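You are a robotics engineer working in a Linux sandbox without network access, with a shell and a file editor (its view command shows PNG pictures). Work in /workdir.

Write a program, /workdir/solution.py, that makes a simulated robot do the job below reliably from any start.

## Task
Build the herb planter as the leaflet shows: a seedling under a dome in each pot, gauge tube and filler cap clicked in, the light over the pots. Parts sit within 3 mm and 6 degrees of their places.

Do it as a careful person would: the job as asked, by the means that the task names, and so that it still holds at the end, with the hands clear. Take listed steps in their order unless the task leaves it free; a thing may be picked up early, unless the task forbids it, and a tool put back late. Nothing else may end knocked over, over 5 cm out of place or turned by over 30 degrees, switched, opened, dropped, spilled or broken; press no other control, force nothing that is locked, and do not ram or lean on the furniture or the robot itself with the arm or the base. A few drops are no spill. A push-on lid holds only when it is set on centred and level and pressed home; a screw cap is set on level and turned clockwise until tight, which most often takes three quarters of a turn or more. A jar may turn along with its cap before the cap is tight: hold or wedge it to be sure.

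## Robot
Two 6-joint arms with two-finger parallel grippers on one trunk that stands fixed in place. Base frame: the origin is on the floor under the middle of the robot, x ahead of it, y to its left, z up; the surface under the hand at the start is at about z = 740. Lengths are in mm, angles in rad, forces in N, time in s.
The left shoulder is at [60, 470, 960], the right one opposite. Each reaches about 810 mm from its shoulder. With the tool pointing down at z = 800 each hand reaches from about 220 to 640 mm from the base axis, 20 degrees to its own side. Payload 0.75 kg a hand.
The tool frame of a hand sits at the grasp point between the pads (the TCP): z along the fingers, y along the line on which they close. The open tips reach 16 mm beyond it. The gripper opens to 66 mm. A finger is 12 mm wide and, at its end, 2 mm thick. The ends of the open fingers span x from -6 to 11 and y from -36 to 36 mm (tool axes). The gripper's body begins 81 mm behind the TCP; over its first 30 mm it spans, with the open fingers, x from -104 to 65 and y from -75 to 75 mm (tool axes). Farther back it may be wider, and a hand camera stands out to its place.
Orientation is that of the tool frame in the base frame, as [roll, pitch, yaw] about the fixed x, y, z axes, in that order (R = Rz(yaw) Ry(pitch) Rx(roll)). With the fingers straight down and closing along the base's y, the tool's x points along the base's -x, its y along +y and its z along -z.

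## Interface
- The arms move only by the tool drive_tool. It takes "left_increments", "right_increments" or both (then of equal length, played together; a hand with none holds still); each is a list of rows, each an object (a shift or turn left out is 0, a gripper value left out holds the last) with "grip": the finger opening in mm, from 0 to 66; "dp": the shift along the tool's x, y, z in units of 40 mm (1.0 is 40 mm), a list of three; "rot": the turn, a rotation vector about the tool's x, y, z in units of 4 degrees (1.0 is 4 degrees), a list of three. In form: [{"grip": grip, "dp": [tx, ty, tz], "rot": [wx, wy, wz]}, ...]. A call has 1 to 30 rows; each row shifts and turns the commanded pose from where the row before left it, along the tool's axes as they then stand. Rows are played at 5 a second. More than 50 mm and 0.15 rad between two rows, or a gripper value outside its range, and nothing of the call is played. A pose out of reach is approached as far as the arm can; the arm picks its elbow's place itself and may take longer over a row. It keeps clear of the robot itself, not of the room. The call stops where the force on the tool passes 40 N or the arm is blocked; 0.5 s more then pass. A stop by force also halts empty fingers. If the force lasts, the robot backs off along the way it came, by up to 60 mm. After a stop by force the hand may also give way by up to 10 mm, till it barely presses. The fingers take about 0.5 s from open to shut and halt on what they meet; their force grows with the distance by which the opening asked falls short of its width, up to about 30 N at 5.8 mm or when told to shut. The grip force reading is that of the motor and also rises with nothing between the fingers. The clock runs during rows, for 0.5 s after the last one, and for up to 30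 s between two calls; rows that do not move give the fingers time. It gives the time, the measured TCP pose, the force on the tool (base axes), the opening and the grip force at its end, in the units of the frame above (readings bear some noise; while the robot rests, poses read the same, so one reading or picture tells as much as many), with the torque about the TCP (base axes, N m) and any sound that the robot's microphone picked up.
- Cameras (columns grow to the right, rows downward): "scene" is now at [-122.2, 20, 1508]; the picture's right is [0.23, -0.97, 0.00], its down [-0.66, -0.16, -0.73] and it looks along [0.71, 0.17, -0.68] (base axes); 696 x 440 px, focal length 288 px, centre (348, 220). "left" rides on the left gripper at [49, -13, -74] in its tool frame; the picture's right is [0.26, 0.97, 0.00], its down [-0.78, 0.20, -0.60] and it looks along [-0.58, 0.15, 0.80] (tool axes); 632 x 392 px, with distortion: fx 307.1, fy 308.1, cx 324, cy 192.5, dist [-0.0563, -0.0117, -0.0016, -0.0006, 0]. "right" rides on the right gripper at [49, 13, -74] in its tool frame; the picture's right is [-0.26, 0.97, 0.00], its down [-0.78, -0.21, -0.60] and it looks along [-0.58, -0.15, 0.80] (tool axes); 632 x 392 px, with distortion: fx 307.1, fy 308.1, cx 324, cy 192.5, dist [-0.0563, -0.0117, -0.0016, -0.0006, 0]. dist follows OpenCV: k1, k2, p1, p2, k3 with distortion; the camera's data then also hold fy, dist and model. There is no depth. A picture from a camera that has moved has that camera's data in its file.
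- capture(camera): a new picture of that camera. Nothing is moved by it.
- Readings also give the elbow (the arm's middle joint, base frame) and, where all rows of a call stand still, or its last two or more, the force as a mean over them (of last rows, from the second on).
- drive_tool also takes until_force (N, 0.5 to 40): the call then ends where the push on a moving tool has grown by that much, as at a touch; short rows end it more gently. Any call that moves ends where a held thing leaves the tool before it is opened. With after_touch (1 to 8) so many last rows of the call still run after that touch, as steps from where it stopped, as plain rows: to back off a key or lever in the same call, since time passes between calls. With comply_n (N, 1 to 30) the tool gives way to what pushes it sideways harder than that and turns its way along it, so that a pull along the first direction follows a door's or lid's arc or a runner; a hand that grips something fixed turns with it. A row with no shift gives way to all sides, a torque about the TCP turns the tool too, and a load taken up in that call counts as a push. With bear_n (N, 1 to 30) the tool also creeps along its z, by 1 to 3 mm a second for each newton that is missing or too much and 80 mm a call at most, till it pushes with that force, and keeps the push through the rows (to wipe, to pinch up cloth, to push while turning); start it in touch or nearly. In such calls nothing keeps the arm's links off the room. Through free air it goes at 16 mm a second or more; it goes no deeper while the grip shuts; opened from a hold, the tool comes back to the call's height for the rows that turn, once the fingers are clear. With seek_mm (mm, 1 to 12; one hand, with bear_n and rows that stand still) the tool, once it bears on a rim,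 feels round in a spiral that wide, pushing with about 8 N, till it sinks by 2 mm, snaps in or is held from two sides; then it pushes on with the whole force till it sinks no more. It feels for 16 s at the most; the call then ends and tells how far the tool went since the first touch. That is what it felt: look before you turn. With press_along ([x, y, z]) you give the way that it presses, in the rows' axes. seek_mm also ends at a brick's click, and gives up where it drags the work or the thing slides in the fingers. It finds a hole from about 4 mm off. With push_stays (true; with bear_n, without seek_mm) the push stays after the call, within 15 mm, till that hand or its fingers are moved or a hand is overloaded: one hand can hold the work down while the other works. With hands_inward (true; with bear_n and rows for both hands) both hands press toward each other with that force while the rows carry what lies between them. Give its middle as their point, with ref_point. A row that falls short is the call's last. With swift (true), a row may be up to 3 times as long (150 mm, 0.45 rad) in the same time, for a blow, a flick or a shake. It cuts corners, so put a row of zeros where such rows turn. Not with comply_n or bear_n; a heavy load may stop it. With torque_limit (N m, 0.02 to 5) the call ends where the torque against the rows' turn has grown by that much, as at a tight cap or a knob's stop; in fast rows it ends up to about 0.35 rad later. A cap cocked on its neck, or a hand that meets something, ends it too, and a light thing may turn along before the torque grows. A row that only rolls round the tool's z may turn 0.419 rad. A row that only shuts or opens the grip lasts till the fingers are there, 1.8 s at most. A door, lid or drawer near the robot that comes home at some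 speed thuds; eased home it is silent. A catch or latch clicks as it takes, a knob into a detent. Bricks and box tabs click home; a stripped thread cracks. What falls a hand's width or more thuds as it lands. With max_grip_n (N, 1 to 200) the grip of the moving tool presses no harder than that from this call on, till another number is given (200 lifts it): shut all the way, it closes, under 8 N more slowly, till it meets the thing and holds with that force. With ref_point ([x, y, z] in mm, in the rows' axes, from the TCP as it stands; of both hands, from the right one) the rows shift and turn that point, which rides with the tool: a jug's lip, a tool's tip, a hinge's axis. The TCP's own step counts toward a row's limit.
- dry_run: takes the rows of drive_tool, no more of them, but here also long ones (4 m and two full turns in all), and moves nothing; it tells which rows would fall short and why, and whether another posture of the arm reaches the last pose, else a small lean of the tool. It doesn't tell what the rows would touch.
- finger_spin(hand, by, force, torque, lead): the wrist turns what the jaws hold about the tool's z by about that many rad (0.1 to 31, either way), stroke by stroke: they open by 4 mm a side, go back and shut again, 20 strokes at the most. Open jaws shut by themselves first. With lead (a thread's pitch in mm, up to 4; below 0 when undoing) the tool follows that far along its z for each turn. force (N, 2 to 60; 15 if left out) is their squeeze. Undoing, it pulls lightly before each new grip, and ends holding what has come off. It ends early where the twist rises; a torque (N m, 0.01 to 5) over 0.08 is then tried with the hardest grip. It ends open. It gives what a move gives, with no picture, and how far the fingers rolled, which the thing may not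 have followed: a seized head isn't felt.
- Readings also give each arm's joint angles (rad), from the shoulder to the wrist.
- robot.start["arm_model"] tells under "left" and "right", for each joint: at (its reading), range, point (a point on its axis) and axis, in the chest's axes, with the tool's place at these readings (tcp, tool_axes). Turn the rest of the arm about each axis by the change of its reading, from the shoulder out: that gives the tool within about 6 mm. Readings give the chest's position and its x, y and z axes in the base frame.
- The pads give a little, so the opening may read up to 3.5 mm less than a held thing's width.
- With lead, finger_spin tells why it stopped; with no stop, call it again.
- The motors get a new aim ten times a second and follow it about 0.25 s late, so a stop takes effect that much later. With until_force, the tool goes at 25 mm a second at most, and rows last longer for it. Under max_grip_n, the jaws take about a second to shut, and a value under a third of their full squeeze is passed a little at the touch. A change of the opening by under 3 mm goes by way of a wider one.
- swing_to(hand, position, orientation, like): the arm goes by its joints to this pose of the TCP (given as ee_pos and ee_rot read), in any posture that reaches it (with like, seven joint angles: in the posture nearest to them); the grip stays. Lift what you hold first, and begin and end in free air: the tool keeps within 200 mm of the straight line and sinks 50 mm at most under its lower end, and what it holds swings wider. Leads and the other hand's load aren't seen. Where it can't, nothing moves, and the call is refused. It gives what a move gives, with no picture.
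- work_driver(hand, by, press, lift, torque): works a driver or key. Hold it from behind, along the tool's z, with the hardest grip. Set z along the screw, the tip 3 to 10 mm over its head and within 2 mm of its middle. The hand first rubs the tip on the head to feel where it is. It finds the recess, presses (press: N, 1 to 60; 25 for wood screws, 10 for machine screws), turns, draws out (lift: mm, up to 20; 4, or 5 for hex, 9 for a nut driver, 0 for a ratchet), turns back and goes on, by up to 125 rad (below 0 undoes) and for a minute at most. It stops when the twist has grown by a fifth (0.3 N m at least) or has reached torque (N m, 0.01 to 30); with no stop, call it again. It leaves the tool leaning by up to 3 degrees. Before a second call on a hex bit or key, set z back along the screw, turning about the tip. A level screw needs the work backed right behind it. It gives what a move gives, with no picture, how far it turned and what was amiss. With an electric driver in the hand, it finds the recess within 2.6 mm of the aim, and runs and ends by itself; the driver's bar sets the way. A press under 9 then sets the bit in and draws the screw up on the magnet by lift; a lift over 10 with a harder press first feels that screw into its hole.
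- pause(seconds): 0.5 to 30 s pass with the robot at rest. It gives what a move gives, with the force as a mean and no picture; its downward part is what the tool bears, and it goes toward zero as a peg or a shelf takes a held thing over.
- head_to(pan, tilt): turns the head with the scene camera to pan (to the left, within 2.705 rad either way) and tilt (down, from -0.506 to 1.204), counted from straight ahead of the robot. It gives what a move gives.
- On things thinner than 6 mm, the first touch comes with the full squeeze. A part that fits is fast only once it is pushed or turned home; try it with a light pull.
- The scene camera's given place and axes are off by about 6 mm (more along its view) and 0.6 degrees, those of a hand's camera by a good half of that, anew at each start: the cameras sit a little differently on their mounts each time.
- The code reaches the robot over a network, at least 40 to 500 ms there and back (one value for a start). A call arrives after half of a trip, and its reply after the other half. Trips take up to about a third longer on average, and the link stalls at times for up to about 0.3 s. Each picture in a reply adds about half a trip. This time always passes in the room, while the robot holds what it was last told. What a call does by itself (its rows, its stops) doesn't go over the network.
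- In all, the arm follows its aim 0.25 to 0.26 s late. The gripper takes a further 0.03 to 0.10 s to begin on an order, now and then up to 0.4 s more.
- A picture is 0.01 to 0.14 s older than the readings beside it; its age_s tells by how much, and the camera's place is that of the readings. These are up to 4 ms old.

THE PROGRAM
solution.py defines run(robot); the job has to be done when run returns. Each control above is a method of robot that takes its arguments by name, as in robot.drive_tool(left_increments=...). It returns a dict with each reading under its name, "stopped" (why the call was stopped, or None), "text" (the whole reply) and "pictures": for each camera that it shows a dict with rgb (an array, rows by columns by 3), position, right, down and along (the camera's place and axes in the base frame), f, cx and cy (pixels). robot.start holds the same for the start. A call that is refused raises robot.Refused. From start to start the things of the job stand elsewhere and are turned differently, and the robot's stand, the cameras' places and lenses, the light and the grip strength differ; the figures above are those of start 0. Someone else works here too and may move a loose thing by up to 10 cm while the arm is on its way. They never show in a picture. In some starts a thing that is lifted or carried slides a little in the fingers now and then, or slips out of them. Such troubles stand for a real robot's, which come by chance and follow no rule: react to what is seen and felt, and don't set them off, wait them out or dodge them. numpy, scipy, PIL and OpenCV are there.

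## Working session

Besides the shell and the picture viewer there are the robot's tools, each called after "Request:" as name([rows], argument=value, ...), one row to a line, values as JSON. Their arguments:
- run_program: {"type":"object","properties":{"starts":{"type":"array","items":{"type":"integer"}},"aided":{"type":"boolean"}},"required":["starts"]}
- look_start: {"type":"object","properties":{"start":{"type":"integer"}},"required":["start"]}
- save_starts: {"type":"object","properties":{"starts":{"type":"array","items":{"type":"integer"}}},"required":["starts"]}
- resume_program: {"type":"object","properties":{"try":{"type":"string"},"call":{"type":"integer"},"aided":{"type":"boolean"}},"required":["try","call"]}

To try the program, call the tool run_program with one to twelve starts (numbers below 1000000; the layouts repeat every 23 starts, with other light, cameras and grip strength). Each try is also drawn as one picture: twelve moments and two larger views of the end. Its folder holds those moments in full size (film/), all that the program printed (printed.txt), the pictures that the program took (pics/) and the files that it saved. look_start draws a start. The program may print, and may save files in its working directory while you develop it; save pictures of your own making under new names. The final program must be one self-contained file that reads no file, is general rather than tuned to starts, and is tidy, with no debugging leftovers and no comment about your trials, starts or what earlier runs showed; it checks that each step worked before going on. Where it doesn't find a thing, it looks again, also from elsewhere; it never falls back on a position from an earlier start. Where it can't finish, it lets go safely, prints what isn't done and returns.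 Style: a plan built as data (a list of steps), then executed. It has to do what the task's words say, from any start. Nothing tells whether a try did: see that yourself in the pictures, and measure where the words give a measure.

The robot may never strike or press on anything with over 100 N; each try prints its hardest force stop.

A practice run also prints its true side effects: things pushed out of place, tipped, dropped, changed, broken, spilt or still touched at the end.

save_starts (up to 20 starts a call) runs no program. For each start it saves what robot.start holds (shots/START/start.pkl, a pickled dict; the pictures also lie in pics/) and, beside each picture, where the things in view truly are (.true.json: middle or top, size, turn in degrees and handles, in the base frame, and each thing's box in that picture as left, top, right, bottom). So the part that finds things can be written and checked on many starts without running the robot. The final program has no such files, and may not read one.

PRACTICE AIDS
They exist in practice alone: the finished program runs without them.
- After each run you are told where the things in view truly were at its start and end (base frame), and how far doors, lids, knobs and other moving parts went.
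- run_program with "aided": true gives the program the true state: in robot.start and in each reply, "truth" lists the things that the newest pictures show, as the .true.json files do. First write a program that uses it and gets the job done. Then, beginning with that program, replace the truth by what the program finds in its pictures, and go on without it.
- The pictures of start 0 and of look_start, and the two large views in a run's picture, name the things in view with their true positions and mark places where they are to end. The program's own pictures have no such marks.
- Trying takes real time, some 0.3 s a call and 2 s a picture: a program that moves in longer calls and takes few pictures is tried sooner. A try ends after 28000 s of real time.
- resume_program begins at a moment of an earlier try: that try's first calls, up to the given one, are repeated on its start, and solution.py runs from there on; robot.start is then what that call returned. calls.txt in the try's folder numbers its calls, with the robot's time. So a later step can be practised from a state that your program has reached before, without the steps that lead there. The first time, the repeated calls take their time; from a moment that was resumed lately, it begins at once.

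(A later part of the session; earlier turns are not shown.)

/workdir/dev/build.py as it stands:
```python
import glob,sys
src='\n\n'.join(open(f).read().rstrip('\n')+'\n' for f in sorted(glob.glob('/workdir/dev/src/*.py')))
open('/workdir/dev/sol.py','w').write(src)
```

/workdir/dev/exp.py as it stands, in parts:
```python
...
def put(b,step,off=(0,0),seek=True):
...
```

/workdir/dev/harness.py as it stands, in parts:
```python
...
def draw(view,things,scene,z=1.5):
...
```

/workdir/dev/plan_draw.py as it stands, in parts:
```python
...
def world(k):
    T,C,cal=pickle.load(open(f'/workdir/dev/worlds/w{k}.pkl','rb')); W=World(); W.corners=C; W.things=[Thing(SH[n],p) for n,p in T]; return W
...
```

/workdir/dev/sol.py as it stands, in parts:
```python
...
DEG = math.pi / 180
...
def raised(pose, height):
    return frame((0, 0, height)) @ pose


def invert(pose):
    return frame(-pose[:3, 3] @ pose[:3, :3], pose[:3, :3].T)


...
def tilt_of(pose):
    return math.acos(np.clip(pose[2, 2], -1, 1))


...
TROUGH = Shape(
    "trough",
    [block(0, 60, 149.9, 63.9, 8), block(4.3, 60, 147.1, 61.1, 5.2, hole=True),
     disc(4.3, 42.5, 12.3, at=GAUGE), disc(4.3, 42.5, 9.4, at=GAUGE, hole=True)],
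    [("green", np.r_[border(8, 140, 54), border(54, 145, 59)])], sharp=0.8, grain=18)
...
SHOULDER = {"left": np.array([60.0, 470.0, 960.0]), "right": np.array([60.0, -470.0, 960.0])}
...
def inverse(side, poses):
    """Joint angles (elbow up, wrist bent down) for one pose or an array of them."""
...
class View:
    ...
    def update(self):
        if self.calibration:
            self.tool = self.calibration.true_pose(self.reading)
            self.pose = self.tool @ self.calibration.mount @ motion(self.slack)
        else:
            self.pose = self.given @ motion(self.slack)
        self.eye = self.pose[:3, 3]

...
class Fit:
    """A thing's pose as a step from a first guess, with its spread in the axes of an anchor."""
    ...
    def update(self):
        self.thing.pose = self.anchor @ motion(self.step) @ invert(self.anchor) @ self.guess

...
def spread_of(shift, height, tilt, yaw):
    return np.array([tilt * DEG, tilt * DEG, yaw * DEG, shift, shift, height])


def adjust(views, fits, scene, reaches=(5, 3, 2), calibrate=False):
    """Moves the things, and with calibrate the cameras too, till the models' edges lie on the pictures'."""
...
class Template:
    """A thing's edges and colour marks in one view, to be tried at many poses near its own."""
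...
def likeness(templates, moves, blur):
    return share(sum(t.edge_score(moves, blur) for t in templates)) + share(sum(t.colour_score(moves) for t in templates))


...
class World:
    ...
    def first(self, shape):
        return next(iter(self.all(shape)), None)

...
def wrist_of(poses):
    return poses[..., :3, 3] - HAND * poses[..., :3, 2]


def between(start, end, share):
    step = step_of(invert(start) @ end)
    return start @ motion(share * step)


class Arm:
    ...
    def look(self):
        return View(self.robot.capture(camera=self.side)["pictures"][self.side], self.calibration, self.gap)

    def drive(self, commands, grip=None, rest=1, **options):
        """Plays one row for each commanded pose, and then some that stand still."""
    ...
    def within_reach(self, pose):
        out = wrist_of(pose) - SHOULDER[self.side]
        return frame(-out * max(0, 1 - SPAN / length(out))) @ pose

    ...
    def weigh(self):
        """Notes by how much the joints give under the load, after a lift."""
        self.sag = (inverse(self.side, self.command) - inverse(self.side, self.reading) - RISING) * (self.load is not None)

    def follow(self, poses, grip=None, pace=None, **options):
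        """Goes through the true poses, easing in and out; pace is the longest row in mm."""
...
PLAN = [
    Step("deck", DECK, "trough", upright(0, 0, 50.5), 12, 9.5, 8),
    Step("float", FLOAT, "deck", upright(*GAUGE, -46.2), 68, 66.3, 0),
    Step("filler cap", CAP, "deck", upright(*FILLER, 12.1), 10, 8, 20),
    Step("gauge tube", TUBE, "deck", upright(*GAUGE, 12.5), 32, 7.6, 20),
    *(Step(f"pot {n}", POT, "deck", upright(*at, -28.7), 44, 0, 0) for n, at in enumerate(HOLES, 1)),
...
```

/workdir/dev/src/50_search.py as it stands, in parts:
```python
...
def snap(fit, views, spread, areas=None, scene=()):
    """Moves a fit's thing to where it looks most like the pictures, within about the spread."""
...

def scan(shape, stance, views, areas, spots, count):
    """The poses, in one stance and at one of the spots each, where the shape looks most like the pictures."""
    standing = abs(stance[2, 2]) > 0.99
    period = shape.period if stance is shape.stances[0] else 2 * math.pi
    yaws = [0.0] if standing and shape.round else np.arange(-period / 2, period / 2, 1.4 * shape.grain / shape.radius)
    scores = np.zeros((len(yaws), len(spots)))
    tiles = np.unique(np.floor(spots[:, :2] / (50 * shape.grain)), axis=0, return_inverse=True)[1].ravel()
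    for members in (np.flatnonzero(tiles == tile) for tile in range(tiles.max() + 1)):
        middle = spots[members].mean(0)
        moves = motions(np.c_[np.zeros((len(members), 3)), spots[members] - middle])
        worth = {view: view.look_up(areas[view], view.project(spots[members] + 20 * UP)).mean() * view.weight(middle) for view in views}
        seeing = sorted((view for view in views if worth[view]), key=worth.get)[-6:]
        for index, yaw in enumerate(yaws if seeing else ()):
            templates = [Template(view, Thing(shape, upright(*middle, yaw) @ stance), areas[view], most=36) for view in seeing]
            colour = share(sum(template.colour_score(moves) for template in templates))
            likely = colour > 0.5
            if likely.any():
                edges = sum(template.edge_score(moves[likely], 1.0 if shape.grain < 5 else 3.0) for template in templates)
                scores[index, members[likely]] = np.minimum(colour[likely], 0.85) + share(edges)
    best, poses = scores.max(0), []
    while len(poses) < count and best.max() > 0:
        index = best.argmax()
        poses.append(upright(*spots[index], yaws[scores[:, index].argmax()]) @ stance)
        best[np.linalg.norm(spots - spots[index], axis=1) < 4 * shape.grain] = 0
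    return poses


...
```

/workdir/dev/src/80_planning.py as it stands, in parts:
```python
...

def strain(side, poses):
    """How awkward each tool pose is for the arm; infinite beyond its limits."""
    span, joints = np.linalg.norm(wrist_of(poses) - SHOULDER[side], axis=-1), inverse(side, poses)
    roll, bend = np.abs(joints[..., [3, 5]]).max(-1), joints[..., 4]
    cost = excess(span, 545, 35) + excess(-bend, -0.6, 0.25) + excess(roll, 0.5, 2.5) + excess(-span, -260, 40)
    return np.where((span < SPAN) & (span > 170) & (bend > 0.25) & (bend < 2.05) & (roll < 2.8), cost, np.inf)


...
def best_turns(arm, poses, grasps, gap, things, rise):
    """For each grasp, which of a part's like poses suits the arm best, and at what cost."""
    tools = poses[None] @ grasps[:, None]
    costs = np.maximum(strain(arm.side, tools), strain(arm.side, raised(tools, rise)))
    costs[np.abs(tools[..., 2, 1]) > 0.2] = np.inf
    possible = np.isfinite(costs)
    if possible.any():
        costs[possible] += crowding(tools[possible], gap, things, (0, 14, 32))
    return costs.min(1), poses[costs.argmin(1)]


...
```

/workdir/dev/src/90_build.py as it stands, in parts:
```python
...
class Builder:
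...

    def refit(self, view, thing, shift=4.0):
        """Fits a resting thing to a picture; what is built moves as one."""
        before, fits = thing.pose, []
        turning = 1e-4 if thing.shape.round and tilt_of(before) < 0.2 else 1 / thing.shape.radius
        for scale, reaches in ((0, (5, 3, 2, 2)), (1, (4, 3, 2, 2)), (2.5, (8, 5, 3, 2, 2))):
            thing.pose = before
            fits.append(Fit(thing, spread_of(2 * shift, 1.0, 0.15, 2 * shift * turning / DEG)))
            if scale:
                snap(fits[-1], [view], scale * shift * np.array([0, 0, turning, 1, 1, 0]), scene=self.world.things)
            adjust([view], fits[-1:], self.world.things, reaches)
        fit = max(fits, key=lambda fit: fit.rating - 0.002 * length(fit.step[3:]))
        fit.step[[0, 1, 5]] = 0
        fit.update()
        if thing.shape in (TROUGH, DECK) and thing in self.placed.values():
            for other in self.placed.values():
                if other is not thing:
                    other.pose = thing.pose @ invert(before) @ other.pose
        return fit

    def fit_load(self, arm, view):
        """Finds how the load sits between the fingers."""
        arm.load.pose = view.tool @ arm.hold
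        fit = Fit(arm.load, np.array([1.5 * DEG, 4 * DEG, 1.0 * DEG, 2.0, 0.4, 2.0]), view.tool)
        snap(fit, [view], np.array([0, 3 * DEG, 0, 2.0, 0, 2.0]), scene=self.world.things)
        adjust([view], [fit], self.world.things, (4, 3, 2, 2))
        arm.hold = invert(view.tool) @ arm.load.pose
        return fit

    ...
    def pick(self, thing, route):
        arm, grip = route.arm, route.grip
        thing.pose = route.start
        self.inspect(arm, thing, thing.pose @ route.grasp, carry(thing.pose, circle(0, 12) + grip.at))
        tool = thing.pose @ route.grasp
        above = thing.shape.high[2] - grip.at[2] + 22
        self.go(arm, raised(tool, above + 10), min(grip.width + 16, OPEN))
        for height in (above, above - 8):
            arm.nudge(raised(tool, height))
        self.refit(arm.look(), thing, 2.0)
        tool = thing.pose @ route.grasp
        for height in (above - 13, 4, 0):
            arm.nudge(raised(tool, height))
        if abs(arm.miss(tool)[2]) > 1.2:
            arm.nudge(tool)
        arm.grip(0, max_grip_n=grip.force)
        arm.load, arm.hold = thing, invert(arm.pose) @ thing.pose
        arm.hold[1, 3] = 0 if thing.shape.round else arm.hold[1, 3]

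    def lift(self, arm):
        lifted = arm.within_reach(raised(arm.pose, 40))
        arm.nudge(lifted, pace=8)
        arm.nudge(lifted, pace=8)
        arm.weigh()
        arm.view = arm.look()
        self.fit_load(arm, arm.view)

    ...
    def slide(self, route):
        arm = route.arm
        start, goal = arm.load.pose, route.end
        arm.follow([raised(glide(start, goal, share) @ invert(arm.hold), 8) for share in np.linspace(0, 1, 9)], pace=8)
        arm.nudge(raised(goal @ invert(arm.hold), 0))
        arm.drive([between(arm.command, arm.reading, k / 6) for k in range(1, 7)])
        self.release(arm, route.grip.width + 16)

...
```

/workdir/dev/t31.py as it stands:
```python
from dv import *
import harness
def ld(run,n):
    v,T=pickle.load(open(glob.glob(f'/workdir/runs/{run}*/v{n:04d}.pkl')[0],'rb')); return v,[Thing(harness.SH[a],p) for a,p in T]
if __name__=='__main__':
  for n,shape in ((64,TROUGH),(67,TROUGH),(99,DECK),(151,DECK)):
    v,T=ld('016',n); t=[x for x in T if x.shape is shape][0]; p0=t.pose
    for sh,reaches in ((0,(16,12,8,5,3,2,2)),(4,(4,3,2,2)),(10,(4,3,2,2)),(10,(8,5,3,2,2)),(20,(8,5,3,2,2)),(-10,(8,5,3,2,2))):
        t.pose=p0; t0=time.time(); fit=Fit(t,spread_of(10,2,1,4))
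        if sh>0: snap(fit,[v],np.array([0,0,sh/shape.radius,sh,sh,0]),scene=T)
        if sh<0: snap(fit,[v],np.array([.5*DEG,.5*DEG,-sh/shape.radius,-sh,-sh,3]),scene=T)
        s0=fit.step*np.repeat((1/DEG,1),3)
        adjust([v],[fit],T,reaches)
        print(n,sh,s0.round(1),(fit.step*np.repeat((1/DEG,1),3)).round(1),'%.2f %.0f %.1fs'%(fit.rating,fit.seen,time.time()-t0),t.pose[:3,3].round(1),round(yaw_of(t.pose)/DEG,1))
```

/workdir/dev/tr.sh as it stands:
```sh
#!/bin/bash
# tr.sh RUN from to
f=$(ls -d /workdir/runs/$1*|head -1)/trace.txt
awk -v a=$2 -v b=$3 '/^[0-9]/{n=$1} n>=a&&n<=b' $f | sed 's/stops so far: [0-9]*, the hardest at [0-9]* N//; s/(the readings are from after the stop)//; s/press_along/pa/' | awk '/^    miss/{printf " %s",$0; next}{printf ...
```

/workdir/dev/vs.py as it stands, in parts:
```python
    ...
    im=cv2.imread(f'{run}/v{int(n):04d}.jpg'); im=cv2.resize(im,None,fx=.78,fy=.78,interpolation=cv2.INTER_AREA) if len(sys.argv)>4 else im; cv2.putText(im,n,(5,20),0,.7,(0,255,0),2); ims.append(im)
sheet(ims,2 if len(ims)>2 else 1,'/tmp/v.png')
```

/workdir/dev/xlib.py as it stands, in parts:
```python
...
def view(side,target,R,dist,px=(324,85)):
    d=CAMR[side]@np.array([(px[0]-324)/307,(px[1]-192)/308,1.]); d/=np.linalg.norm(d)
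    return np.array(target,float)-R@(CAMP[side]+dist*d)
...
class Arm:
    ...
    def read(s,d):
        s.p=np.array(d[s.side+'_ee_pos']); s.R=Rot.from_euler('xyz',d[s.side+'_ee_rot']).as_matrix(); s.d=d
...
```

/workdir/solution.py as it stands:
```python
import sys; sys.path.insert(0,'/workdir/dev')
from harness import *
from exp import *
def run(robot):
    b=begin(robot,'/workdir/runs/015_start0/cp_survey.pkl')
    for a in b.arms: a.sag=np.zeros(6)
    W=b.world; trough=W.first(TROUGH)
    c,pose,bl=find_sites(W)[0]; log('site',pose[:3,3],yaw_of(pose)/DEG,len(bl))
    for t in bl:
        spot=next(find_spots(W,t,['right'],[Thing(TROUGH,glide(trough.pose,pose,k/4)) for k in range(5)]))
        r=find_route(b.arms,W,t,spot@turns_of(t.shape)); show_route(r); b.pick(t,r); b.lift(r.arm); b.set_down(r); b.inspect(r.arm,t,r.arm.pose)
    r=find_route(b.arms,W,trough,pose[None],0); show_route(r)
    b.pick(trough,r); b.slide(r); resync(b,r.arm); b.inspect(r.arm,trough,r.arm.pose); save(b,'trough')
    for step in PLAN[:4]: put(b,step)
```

```bash
cd /workdir/dev; ./tr.sh 017 59 90
```

```text
59 113s r 8 [ 518.9 -373.6 810.3] F [ 0.4 -1.2 1.6] gap 48.6 29.5 miss [ 0.7 1.1 -0.6] [ 0.3 -0.2 0.2]
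60 114s r 4 [ 518.2 -375.4 801.2] F [0.2 0.2 3. ] gap 48.6 29.9 miss [-0. -0.8 0.3] [-0.2 0.3 -0.4]
61 116s r 7 [ 519.3 -373.3 799.5] F [-4.6 -0.6 3.7] gap 48.6 29.9 
62 119s r 3 [ 519.1 -373.6 799.3] F [-1.7 0.3 -0.3] gap 61.6 0.0 
63 121s r 10 [ 513.8 -370.5 846.4] F [ 0.9 1.1 -5.1] gap 61.6 0.1 
64 124s r 9 [ 503.2 -381.6 866. ] F [-5.5 -1.2 -0.9] gap 61.6 0.1 
65 capture right
 refit pot step [0. 0. 0.] [-0. -0.1 0. ] doubt [0.1 0.1 0. ] [0.2 0.2 0.5] rating 1.13 seen 222 vs truth [-0. -2.5 -1. ]
 route 0.9 right tilt 16 q [0.77, 0.92, 1.03, 0.23, 1.0, -0.89] [0.8, 0.77, 1.32, 0.32, 1.07, -1.72]
66 127s r 12 [455.2 -66.3 858. ] F [-6.7 -5.2 0. ] gap 61.6 0.1 
67 capture right
 refit trough step [0. 0. 0.1] [0.5 1.8 0. ] doubt [0.1 0.1 0.1] [0.2 1.2 0.3] rating 0.90 seen 193 vs truth [ 1.4 0.2 -0.4]
68 130s r 6 [462.5 -32.6 843.5] F [-2.6 -3.4 1.6] gap 18.6 0.1 
69 131s r 5 [464.6 -31. 834. ] F [0. 0.1 2.1] gap 18.6 0.1 miss [2.5 0.7 3.6] [ 0.5 -0.4 -0.2]
70 133s r 5 [460.7 -31.9 820.2] F [-1.9 -1.5 2. ] gap 18.6 0.1 miss [-1.5 -0.2 -2.3] [-0.3 0.5 0.1]
71 capture right
 refit trough step [ 0. 0. -0.1] [-0.5 -0.2 0. ] doubt [0.1 0.1 0.1] [0.2 1.4 0.2] rating 0.86 seen 152 vs truth [ 0.9 -0. -0.4]
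72 134s r 3 [462.4 -30.7 818.8] F [1.3 0.5 1.7] gap 18.6 0.0 miss [0.7 1.1 1.3] [ 0.1 -0.2 -0. ]
73 136s r 7 [461.5 -32.1 796.9] F [-0.2 0.5 3.2] gap 18.6 0.0 miss [-0.3 -0.2 0.4] [-0. -0.2 0.2]
74 138s r 3 [461.9 -31.8 792.9] F [0.7 0. 2.4] gap 18.6 0.0 miss [0.1 0.1 0.4] [ 0.1 -0.3 0.1]
75 139s r 3 {'max_grip_n': 200} [461.7 -31.8 791.8] F [-5.7 -5.2 2.8] gap 2.7 29.9 
76 144s r 21 [425.8 -56.3 792.4] F [ 9.8 6.2 -2.9] gap 3.0 30.2 
77 149s r 21 [387.3 -75.4 793.1] F [ 3.5 -0.2 -3. ] gap 4.2 29.4 
78 150s r 5 [384.3 -70.3 793. ] F [ 8.4 2.5 -2.5] gap 4.2 30.0 miss [ 5.1 -4.2 -0.3] [-0.3 -0.1 -1.1]
79 152s r 7 [384. -69.6 793.2] F [-3.5 -2.9 -0.8] gap 3.4 30.2 
80 154s r 3 [383.8 -69.3 793.3] F [1. 0.7 0.2] gap 19.4 0.1 
81 156s r 10 [379.8 -71.9 839.2] F [ 1.2 1.6 -3.8] gap 19.4 0.1 
82 157s r 0 {'position': [379.8, -71.9, 854.2], 'orientation': [3.11, 0.29, -0.8]} [376.6 -75.3 841.4] F [-3.9 -3.1 -1.4] gap 19.4 0.0 
 swing lag [ -3.2 -3.4 -12.8] [-0.4 21.7 6.9 0.1 0.7 -2. ]
83 160s r 10 [ 436.9 -123.1 969.3] F [ 0.8 1.3 -3.6] gap 19.4 0.2 
84 capture right
 refit trough step [ 0. 0. -3.5] [ 3.8 -6.7 0. ] doubt [0.1 0.1 0.2] [0.3 0.3 0.7] rating 0.83 seen 264 vs truth [ 0.4 -3.2 -0.5]
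 CHECKPOINT trough 84
```

```bash
cd /workdir/dev; cat > t33.py <<'EOF'
from t31 import *
run,n,name=sys.argv[1],int(sys.argv[2]),sys.argv[3]
v,T=ld(run,n); t=[x for x in T if x.shape.name==name][0]; p0=t.pose; rng=np.random.default_rng(0); R=[]
for k in range(40):
    t.pose=p0; fit=Fit(t,spread_of(10,1,.15,5)); fit.step[[2,3,4]]=rng.normal(size=3)*(2*DEG,4,4); fit.update()
    adjust([v],[fit],T,(8,5,3,2,2)); R.append((round(fit.rating,2),(fit.step*np.repeat((1/DEG,1),3)).round(1).tolist(),t.pose))
R.sort(key=lambda r:-r[0])
for r in R[::4]: print(r[:2])
t.pose=R[0][2]; cv2.imwrite('/tmp/v.png',harness.draw(v,[t],T,2))
t.pose=p0; tm=Template(v,t,scene=T); mv=np.array([np.eye(4),R[0][2]@invert(p0)])
print([ (b,likeness([tm],mv,b)) for b in (1.,3.,7.)])
EOF
python t33.py 017 84 trough
```

```text
(np.float64(1.1), [0.0, -0.0, -1.1, 1.1, 1.5, 0.4])
(np.float64(1.1), [0.0, -0.0, -1.1, 1.1, 1.5, 0.4])
(np.float64(1.1), [0.0, -0.0, -1.1, 1.1, 1.5, 0.4])
(np.float64(0.99), [0.0, -0.0, -1.1, 2.6, -0.5, 0.4])
(np.float64(0.83), [-0.0, -0.0, -0.4, 1.9, 1.8, 0.1])
(np.float64(0.78), [0.0, -0.0, 0.2, -0.2, -0.4, 0.2])
(np.float64(0.73), [-0.0, -0.0, -0.2, -2.9, 7.6, 0.1])
(np.float64(0.71), [0.0, -0.0, -2.2, -0.6, 0.8, 0.6])
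(np.float64(0.67), [0.0, 0.0, -0.0, -1.0, -3.3, 0.1])
(np.float64(0.58), [-0.0, -0.0, -1.0, 5.1, 7.7, 0.2])
[(1.0, array([1.4, 1.3])), (3.0, array([1.8, 1.7])), (7.0, array([2.6, 2.5]))]
```

```bash
cd /workdir/dev; python - <<'EOF'
p='/workdir/dev/src/50_search.py'; s=open(p).read()
s=s.replace('''def scan(''','''def best_fit(thing, views, scene, spread, anchor=None):
    """Fits a thing from many starts within about the spread, as like edges side by side can trap a single fit."""
    guess, random, fits = thing.pose, np.random.default_rng(0), []
    stray = spread * (spread > np.repeat((0.4 * DEG, 1.2), 3))

    def merit(fit):
        return fit.rating - 0.01 * ((fit.step / spread) ** 2).sum()

    for index in range(20):
        thing.pose = guess
        fit = Fit(thing, spread, anchor)
        if index in (1, 2):
            snap(fit, views, 0.5 * index * stray, scene=scene)
        elif index:
            fit.step[:] = max(fits, key=merit).step + random.normal(size=6) * stray * random.uniform(0.1, 0.6)
            fit.update()
        adjust(views, [fit], scene, (6, 4, 3, 2, 2))
        fits.append(fit)
        if index > 7 and max(fits, key=merit).rating > 1:
            break
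    fit = max(fits, key=merit)
    fit.update()
    return fit


def scan(''')
open(p,'w').write(s)
p='/workdir/dev/src/90_build.py'; s=open(p).read()
a=s.index('        before, fits = thing.pose'); b=s.index('        fit.step[[0, 1, 5]]')
s=s[:a]+'''        before = thing.pose
        turning = 0.01 if thing.shape.round and tilt_of(before) < 0.2 else shift / thing.shape.radius / DEG
        fit = best_fit(thing, [view], self.world.things, spread_of(shift, 1.0, 0.15, turning))
'''+s[b:]
s=s.replace("thing, shift=4.0):","thing, shift=8.0):").replace("thing, 2.0)","thing, 3.0)")
a=s.index('        fit = Fit(arm.load'); b=s.index('        arm.hold = invert(view.tool)')
s=s[:a]+'''        fit = best_fit(arm.load, [view], self.world.things, np.array([1.5 * DEG, 4 * DEG, 1.0 * DEG, 2.0, 0.4, 2.0]), view.tool)
'''+s[b:]
s=s.replace("strain(arm.side,","strain(arm,")
s=s.replace('''        arm.drive([between(arm.command, arm.reading''','''        arm.drive([between(arm.command, arm.reading''')
s=s.replace('''        arm.weigh()
        arm.follow([arm.within_reach(raised(arm.pose, 60))], pace=12)
''','''        arm.weigh()
        arm.follow([arm.within_reach(raised(arm.pose, 60))], pace=12)
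''')
open(p,'w').write(s)
p='/workdir/dev/src/80_planning.py'; s=open(p).read()
s=s.replace("def strain(side, poses):","def strain(arm, poses):").replace("strain(arm.side,","strain(arm,")
s=s.replace("    span, joints = np.linalg.norm(wrist_of(poses) - SHOULDER[side], axis=-1), inverse(side, poses)\n","    span = np.linalg.norm(wrist_of(poses) - SHOULDER[arm.side], axis=-1)\n    joints = inverse(arm.side, poses) - arm.calibration.values[:6]\n")
s=s.replace("(roll < 2.8)","(roll < 2.95)")
open(p,'w').write(s)
EOF
sed -i "s#/workdir/runs/015_start0/cp_survey.pkl#/workdir/runs/017_start0/cp_trough.pkl#" ../solution.py; python - <<'EOF'
s=open('/workdir/solution.py').read()
s=s[:s.index('    for a in b.arms')]+'''    b.refit(b.arms[0].look(),b.world.first(TROUGH))
    for step in PLAN[:4]: put(b,step)
'''
open('/workdir/solution.py','w').write(s)
EOF
python build.py
```

```text
(no output)
```

Request:
resume_program(try="017_start0", call=84, aided=true)

```text
start 0: the program ran to its end; ended at 409 s after 135 calls; force stops 0; side effects: none; picture: runs/018_start0/film.png
truly, at the start (base frame, mm): planter trough middle [522.0, -31.0, 770.0], turned -91.0 degrees; planter deck middle [480.0, 384.0, 763.0], turned 180.0 degrees; seedling pot middle [376.0, -125.0, 766.0], turned -120.0 degrees; basil seedling middle [608.0, -379.0, 780.0], turned -98.0 degrees; seedling dome middle [538.0, -281.0, 765.0], turned -110.0 degrees; seedling pot middle [752.0, -350.0, 766.0], turned -96.0 degrees; basil seedling middle [295.0, -207.0, 776.0], turned -163.0 degrees; seedling dome middle [522.0, -570.0, 761.0], turned 11.0 degrees; seedling pot middle [385.0, 115.0, 766.0], turned 65.0 degrees; basil seedling middle [407.0, -316.0, 780.0], turned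 133.0 degrees; seedling dome middle [368.0, -250.0, 765.0], turned -9.0 degrees; seedling pot middle [618.0, -304.0, 770.0], turned 21.0 degrees; basil seedling middle [633.0, -111.0, 776.0], turned -130.0 degrees; seedling dome middle [426.0, -395.0, 765.0], turned -2.0 degrees; level float middle [568.0, -444.0, 788.0], turned -91.0 degrees; light post middle [604.0, 250.0, 809.0], turned -90.0 degrees
truly, at the end (base frame, mm): planter trough middle [433.0, -28.0, 770.0], turned -52.0 degrees; planter deck middle [432.0, -28.0, 812.0], turned -51.0 degrees; seedling pot middle [376.0, -125.0, 766.0], turned -120.0 degrees; basil seedling middle [608.0, -379.0, 780.0], turned -98.0 degrees; seedling dome middle [538.0, -281.0, 765.0], turned -110.0 degrees; seedling pot middle [752.0, -350.0, 766.0], turned -96.0 degrees; basil seedling middle [295.0, -207.0, 776.0], turned -163.0 degrees; seedling dome middle [522.0, -570.0, 761.0], turned 11.0 degrees; seedling pot middle [520.0, -369.0, 770.0], turned 58.0 degrees; basil seedling middle [407.0, -316.0, 780.0], turned 133.0 degrees; seedling dome middle [368.0, -250.0, 765.0], turned -9.0 degrees; seedling pot middle [618.0, -304.0, 770.0], turned 21.0 degrees; basil seedling middle [633.0, -111.0, 776.0], turned -130.0 degrees; seedling dome middle [426.0, -395.0, 765.0], turned -2.0 degrees; level float middle [532.0, -92.0, 790.0], turned -52.0 degrees; light post middle [604.0, 250.0, 809.0], turned -90.0 degrees
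checkpoint deck hover 106
checkpoint deck 121
checkpoint float hover 140
checkpoint float 151
checkpoint filler cap hover 170
checkpoint filler cap 184
checkpoint gauge tube hover 202
checkpoint gauge tube 219
```

```bash
cd /workdir/dev; ./tr.sh 018 100 121 260; ./tr.sh 018 135 151 260;  ./tr.sh 018 167 184 260; ./tr.sh 018 199 219 260
```

```text
100 capture left
 load deck step [-0.3 0.6 -0.1] [-1.1 0.3 0.4] doubt [0.2 0.1 0.1] [0.1 0.1 0.2] rating 0.88 seen 228 vs truth [ 1.8 -1.8 4. ]
101 196s l 19 [491.4 158.9 931.2] F [-8.2 6.9 -3.8] gap 25.5 30.3 
102 201s l 19 [387.4 -66.3 895.3] F [1.1 0.3 0.7] gap 25.5 29.8 
103 capture left
 load deck step [-0.2 0.4 0.3] [-0. 0.3 -1. ] doubt [0.1 0.1 0.1] [0.1 0.1 0.2] rating 0.86 seen 226 vs truth [ 0.3 -1.6 4. ]
 refit trough step [ 0. 0. -0.2] [-1.4 0.9 0. ] doubt [0.1 0.1 0.2] [1.3 0.9 0.9] rating 0.98 seen 76 vs truth [-0. -0.8 -0.5]
104 204s l 8 [464.2 -5. 858. ] F [-4.3 6.3 -0.9] gap 25.5 30.4 
105 206s l 5 [462.6 -5.9 849.3] F [ 1.3 -1.1 0.9] gap 25.5 29.9 miss [ 1.8 -1.3 4.2] [-0.1 -0.2 0.2]
106 capture left
 load deck step [ 0. 0. -0.] [ 0.1 0.1 -0.1] doubt [0.1 0.1 0.1] [0.1 0.1 0.2] rating 0.87 seen 226 vs truth [ 1. -0.9 4.8]
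 CHECKPOINT deck hover 106
107 208s l 5 [460.5 -4.3 840.4] F [ 1.9 -1.3 0.1] gap 25.5 29.7 miss [-0.1 0.6 1. ] [-0.1 -0.1 -0.2]
108 209s l 3 [460.2 -4. 838.7] F [-2.1 3.1 0.8] gap 25.5 29.8 miss [-0.4 0.9 -0. ] [-0.1 0. 0.1]
109 210s l 3 [459.4 -3.3 834.5] F [-8.2 9.8 -1.7] gap 25.5 30.0 miss [-1.3 1.5 -3.5] [0.4 0.5 0. ]
110 212s l 3 [461.5 -5.4 836.5] F [ 0.1 -1.9 -0.1] gap 25.5 29.2 miss [ 0.9 -0.5 -0.9] [ 0.1 -0. 0. ]
111 213s l 3 [461.4 -5.4 836.3] F [ 0.7 -1.9 -0.7] gap 25.5 29.5 miss [ 0.8 -0.5 -0.4] [ 0.2 -0.1 0. ]
112 216s l 10 {'bear_n': 3, 'pa': [0.3, 0.01, 0.96]} [462. -6.9 828.8] F [-1.1 0.4 7.9] gap 25.5 30.5 
 pressed 3 [ 1.5 -1.9 4.9]
113 capture left
 load deck step [-0.1 0.5 0.1] [-0.1 -0. 0.1] doubt [0.1 0.1 0.1] [0.1 0.1 0.2] rating 0.89 seen 226 vs truth [ 0.5 -0.8 3.7]
114 221s l 20 {'bear_n': 8, 'pa': [0.3, 0.01, 0.95]} [462. -6.9 828.8] F [-3.3 3.6 8.1] gap 25.5 30.3 
 pressed [ 1.5 -1.9 4.9]
115 capture left
 load deck step [-0. 0.1 0. ] [ 0. 0. -0.1] doubt [0.1 0.1 0.1] [0.1 0.1 0.2] rating 0.88 seen 226 vs truth [ 0.5 -0.7 3.7]
116 223s l 3 [461.9 -6.9 828.7] F [0.6 0.4 7.4] gap 25.5 29.8 
117 224s l 3 [461.8 -7. 827. ] F [ 1.9 -3.1 2.3] gap 35.3 0.2 
118 227s l 9 [458.5 -3. 859.6] F [ 0.8 -2. -3.4] gap 35.3 0.1 
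119 228s l 0 {'position': [458.5, -3.0, 874.6], 'orientation': [3.1, 0.27, 2.17]} [456.4 -0.2 863.6] F [-4.3 5.3 -0.2] gap 35.3 0.0 
 swing lag [ -2.1 2.8 -11. ] [ 0.4 11.8 10.9 -2.3 -0.8 0.8]
120 230s l 9 [359.8 84.9 978.9] F [ 5.5 -7. 0.2] gap 35.3 0.1 
121 capture left
 refit deck step [0. 0. 0.2] [ 0.3 -0.8 0. ] doubt [0.1 0.1 0.1] [0.3 0.3 0.5] rating 1.03 seen 289 vs truth [ 0.3 -1.3 2. ]
 rel [ 0. -0. 0.2 0.8 -0.3 -0. ]
 CHECKPOINT deck 121
 route 1.0 right tilt 16 q [0.05, 0.53, 1.63, -0.02, 0.71, 0.07] [0.67, 0.83, 1.05, -0.01, 0.99, 0.01]

135 capture right
 load float step [ 0.1 -1.4 -0. ] [ 1.4 -0. 0.3] doubt [0.3 1.1 1. ] [1.2 0.2 1.2] rating 0.93 seen 70 vs truth [-1.3 -1.7 -1.3]
136 260s r 19 [492.9 -89.5 928.8] F [2.5 0.6 2.3] gap 4.6 30.1 
137 capture right
 load float step [ 0.4 -2.3 0. ] [2. 0.2 1.4] doubt [0.3 0.7 1. ] [0.9 0.2 1.4] rating 0.98 seen 71 vs truth [-0.9 -2.5 -1.7]
 refit deck step [ 0. 0. -0.1] [-0.3 0.4 0. ] doubt [0.1 0.1 0.1] [0.2 0.2 0.3] rating 0.95 seen 234 vs truth [ 0.1 -0.9 2. ]
138 262s r 6 [534.6 -93. 922.9] F [-11.1 -8.7 -2.7] gap 4.6 29.8 
139 264s r 4 [535.9 -93.7 915.6] F [-3.4 -2.4 1.2] gap 4.6 30.4 miss [1.2 0.7 2.6] [ 0.3 -0.4 0.1]
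140 capture right
 load float step [-0. 0.1 0. ] [ 0.1 0. -0. ] doubt [0.3 0.6 1. ] [0.8 0.2 1.2] rating 1.02 seen 71 vs truth [-0.2 -2.2 -2. ]
 CHECKPOINT float hover 140
141 266s r 4 [534.9 -94.5 909.5] F [-2.5 -1. 0.9] gap 4.6 30.0 miss [ 0.1 -0.1 1.2] [0.1 0. 0.1]
142 268s r 10 {'bear_n': 3, 'pa': [0.21, -0.0, 0.98]} [535.3 -94.6 883.7] F [1.2 1.6 3.1] gap 4.6 30.4 
 pressed 3 [ 0.4 -0.1 47.7]
143 capture right
 load float step [-0.1 0.7 -0. ] [-0.6 -0. -0.1] doubt [0.4 1.4 1. ] [1.4 0.3 1.4] rating 0.97 seen 57 vs truth [-1. -2.3 -1.7]
144 273s r 20 {'bear_n': 3, 'pa': [0.22, -0.0, 0.98]} [535.6 -94.9 836. ] F [0.9 0.1 8.3] gap 4.6 29.9 
 pressed [ 0.5 -0.2 -0. ]
145 capture right
 load float step [ 0.4 -0.2 -0.1] [-0. -0.1 -0. ] doubt [0.8 3.3 1. ] [1.6 0.3 2. ] rating 0.77 seen 12 vs truth [-1.1 -3.1 -1.5]
146 275s r 3 [535.4 -95. 836. ] F [-0.2 -0.9 5.6] gap 4.6 30.3 
147 277s r 3 [535.7 -94.9 836.1] F [4.8 3.3 0.2] gap 15.6 0.1 
148 279s r 9 [531.6 -97. 866.6] F [ 1. 2.1 -3.4] gap 15.6 0.1 
149 280s r 0 {'position': [531.6, -97.0, 881.6], 'orientation': [3.13, 0.15, -2.46]} [529.4 -99.2 872.9] F [-9.2 -7. -0.7] gap 15.6 0.2 
 swing lag [-2.2 -2.2 -8.7] [-0.6 13.1 1.8 -0.1 8.1 -2.5]
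150 282s r 5 [ 504.1 -110.9 847.1] F [11.7 9.3 -2.3] gap 15.6 0.1 
151 capture right
 refit float step [0. 0. 0.] [ 1.2 -0.1 0. ] doubt [0.1 0.1 0. ] [1. 0.5 1. ] rating 0.78 seen 27 vs truth [ 0.9 -1.3 -1.7]
 rel [-0. -0. 0. 0.9 -0.8 0. ]
 CHECKPOINT float 151
 route 2.6 right tilt 24 q [-0.03, 0.81, 1.41, -0.32, 0.56, 0.66] [1.04, 0.93, 0.93, -0.07, 0.88, 0.15]

167 capture right
 load filler cap step [ 0.2 -0. -0. ] [-0.2 -0.1 0.4] doubt [0.7 0.4 1. ] [0.2 0.2 0.5] rating 0.76 seen 64 vs truth 
 refit deck step [0. 0. 0.1] [-0.2 -1. 0. ] doubt [0.1 0.1 0.1] [0.2 0.1 0.2] rating 0.83 seen 245 vs truth [-0.2 -1.9 2. ]
168 315s r 5 [394.9 79.8 853.8] F [1.8 3.2 2.6] gap 32.3 30.3 
169 316s r 5 [393.7 75.2 840.6] F [-4.5 -7.1 0.1] gap 32.3 29.8 miss [-0.9 -1.4 -1.6] [-0.4 0.3 -0. ]
170 capture right
 load filler cap step [ 0.3 -0.2 -0.1] [ 0.2 0. -0.3] doubt [0.7 0.5 1. ] [0.2 0.2 0.5] rating 0.81 seen 63 vs truth 
 CHECKPOINT filler cap hover 170
171 318s r 3 [394.5 75.9 836.9] F [-4.4 -6.9 1.5] gap 32.3 30.0 miss [-0.3 -0.9 -0.1] [-0.3 0.3 -0. ]
172 319s r 3 [395.6 77.6 837.6] F [1.2 1.8 1.7] gap 32.3 30.0 miss [0.8 0.8 1.3] [ 0.2 -0.1 -0. ]
173 321s r 3 [395.6 77.6 836.7] F [2.8 3.4 1.3] gap 32.3 30.4 miss [0.8 0.8 1.1] [ 0.3 -0.2 -0. ]
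174 322s r 3 [395.3 76.8 835.4] F [-4.9 -9.1 0.3] gap 32.3 29.8 miss [ 0.5 -0. 0.5] [0. 0. 0.1]
175 324s r 10 {'bear_n': 3, 'pa': [0.38, -0.01, 0.92]} [396.6 77.9 827.7] F [-2.1 -3.7 7.1] gap 32.3 30.0 
 pressed 3 [1.7 1.1 4.7]
176 capture right
 load filler cap step [-0.7 0. 0.1] [ 0.1 0.1 -0.4] doubt [0.7 0.4 1. ] [0.2 0.1 0.4] rating 0.98 seen 64 vs truth 
177 330s r 20 {'bear_n': 20, 'pa': [0.39, -0.0, 0.92]} [402.9 82.8 827.2] F [-2. -2.8 21.2] gap 32.7 30.2 heard: snap
 pressed [7.9 6. 4.4]
178 capture right
 load filler cap step [-0.3 6.6 0.1] [-0.8 -0.2 -0. ] doubt [0.7 0.4 0.9] [0.2 0.2 0.5] rating 0.87 seen 64 vs truth 
179 332s r 3 [403. 83. 827.2] F [ -7.1 -12. 18.8] gap 32.7 30.3 
180 333s r 3 [401.4 81.9 821.1] F [-0.3 -0.5 18.4] gap 45.2 2.2 
181 335s r 9 [393.4 72.3 831. ] F [ 7.3 11.2 -2.1] gap 44.5 0.3 
182 336s r 0 {'position': [393.4, 72.3, 846.0], 'orientation': [-3.14, 0.37, -2.21]} [389.9 67.4 828.5] F [-3.5 -5.4 -1.2] gap 44.5 0.1 
 swing lag [ -3.5 -4.9 -17.5] [ 0.3 15.1 24.1 1.5 -11.3 0.8]
183 338s r 6 [369.9 48.4 858.7] F [ 7.6 11.9 -2.8] gap 44.5 0.0 
184 capture right
 refit filler cap step [0. 0. 0.] [2.4 2.1 0. ] doubt [0.1 0.1 0. ] [0.5 0.5 0.7] rating 0.86 seen 64 vs truth 
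 rel [-0. -0. 0. 3.1 -0.7 0. ]
 CHECKPOINT filler cap 184
 route 1.0 right tilt 16 q [0.63, 0.27, 2.26, -0.5, 0.56, 1.57] [0.67, 0.8, 1.03, -0.01, 1.04, 0.01]

199 capture right
 load gauge tube step [-0. 0.3 0. ] [-0.1 -0.1 0.3] doubt [0.4 0.4 1. ] [0.3 0.2 0.5] rating 1.08 seen 137 vs truth 
 refit deck step [ 0. 0. -0.4] [1.3 1.4 0. ] doubt [0.1 0.1 0.2] [0.3 0.3 0.5] rating 0.87 seen 142 vs truth [ 1.1 -0.5 2. ]
200 366s r 5 [531.6 -96.9 903.4] F [-0.1 0.2 2.1] gap 14.8 29.7 
201 367s r 4 [531.6 -97.5 894.2] F [-4.5 -3.9 -0.4] gap 14.8 29.9 miss [ 0.7 0. -2.5] [-0.3 0. -0. ]
202 capture right
 load gauge tube step [-0.1 0.2 0. ] [ 0. -0. -0.1] doubt [0.4 0.4 1. ] [0.3 0.2 0.5] rating 1.18 seen 137 vs truth 
 CHECKPOINT gauge tube hover 202
203 369s r 3 [531.3 -97.4 890.3] F [1.7 1.5 2.5] gap 14.8 29.5 miss [ 0.3 0.1 -0.3] [-0.1 0.1 0. ]
204 371s r 6 [531.3 -97. 875.3] F [0.4 1.7 1.8] gap 14.8 30.0 miss [0.2 0.6 3.1] [ 0.2 -0.2 0. ]
205 372s r 4 [531.7 -96.8 869.9] F [0.3 0.5 2.2] gap 14.8 29.9 miss [0.6 0.8 0.7] [ 0.2 -0.2 0. ]
206 374s r 3 [529.7 -98.2 865.7] F [-3.4 -3.3 0.8] gap 14.8 29.7 miss [-1.4 -0.6 -2.8] [-0.1 0.2 0.1]
207 375s r 3 [529.5 -98.6 866.9] F [-8.2 -6.7 -0.6] gap 14.8 30.1 miss [-1.6 -1. -1. ] [-0.3 0.4 0.1]
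208 376s r 3 [531. -97.2 867.4] F [-3.9 -3.3 2. ] gap 14.8 30.1 miss [-0.1 0.4 0.3] [ 0. -0. 0.]
209 379s r 10 {'bear_n': 3, 'pa': [0.31, 0.01, 0.95]} [533.6 -95.3 863.5] F [1. 0.1 3.7] gap 14.8 29.5 
 pressed 3 [2.4 2.3 8. ]
210 capture right
 load gauge tube step [-0.1 -0.2 0. ] [-0.1 -0.1 0.2] doubt [0.4 0.4 1. ] [0.3 0.2 0.5] rating 1.11 seen 139 vs truth 
211 397s r 5 {'bear_n': 20, 'pa': [0.33, 0.01, 0.94], 'seek_mm': 4} [531.9 -97.3 861.5] F [-9.2 -9.3 10.5] gap 14.8 29.3 the right tool went since the first touch: [-1.7, -2.0, -1.9]
 seek [0.7 0.4 6. ]
212 401s r 20 {'bear_n': 20, 'pa': [0.33, 0.01, 0.94]} [538.8 -92.2 861.3] F [-2.1 -3.4 22.2] gap 14.8 29.6 
 pressed [7.5 5.5 6. ]
213 capture right
 load gauge tube step [ 0.3 -1.1 -0. ] [ 0. -0. -1.5] doubt [0.4 0.4 1. ] [0.3 0.2 0.5] rating 1.14 seen 129 vs truth 
214 403s r 3 [538.9 -92.1 861.2] F [-1.9 -4.2 20.7] gap 14.8 29.6 
215 404s r 3 [527.7 -91.9 835.4] F [ 0.2 -0.3 1.8] gap 27.0 0.2 
216 406s r 7 [513.3 -93.3 846.7] F [ 4.4 4.6 -3.1] gap 27.0 0.1 
217 407s r 0 {'position': [513.3, -93.3, 861.7], 'orientation': [-3.13, 0.27, -2.47]} [510.1 -96.5 848.7] F [-3.6 -3.3 -1.2] gap 27.0 0.1 
 swing lag [ -3.2 -3.2 -13. ] [-0.3 17.7 7.4 -1.3 3. 0.5]
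218 409s r 6 [ 490.1 -121.4 887.7] F [ 8.3 6.9 -0.9] gap 27.0 0.1 
219 capture right
 refit gauge tube step [0. 0. 0.] [6. 4.4 0. ] doubt [0.1 0.1 0. ] [0.6 0.4 0.6] rating 1.00 seen 141 vs truth 
 rel [-0. -0. 0. 7.5 -0.2 0. ]
 CHECKPOINT gauge tube 219
```

```bash
cd /workdir; ls; ls dev dev/src; wc -l dev/src/*.py
```

```text
dev
pics
runs
shots
solution.py
start0
dev:
__pycache__
build.py
cache_worlds.py
deckfit.py
design.py
dims.py
dv.py
exp.py
harness.py
kin0.py
mosaic.py
plan_draw.py
plot.py
show.py
sol.py
src
t1.py
t10.py
t11.py
t12.py
t13.py
t14.py
t15.py
t16.py
t17.py
t18.py
t19.py
t2.py
t20.py
t21.py
t22.py
t23.py
t24.py
t3.py
t30.py
t31.py
t32.py
t33.py
t4.py
t5.py
t6.py
t7.py
t8.py
t9.py
tr.sh
vis.py
vs.py
worlds
xlib.py

dev/src:
00_head.py
10_geometry.py
20_shapes.py
25_parts.py
30_kinematics.py
40_vision.py
50_search.py
60_world.py
70_arm.py
75_plan.py
80_planning.py
90_build.py
   22 dev/src/00_head.py
   80 dev/src/10_geometry.py
  147 dev/src/20_shapes.py
   53 dev/src/25_parts.py
   82 dev/src/30_kinematics.py
  328 dev/src/40_vision.py
  194 dev/src/50_search.py
  129 dev/src/60_world.py
  112 dev/src/70_arm.py
   17 dev/src/75_plan.py
  207 dev/src/80_planning.py
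  148 dev/src/90_build.py
 1519 total
```

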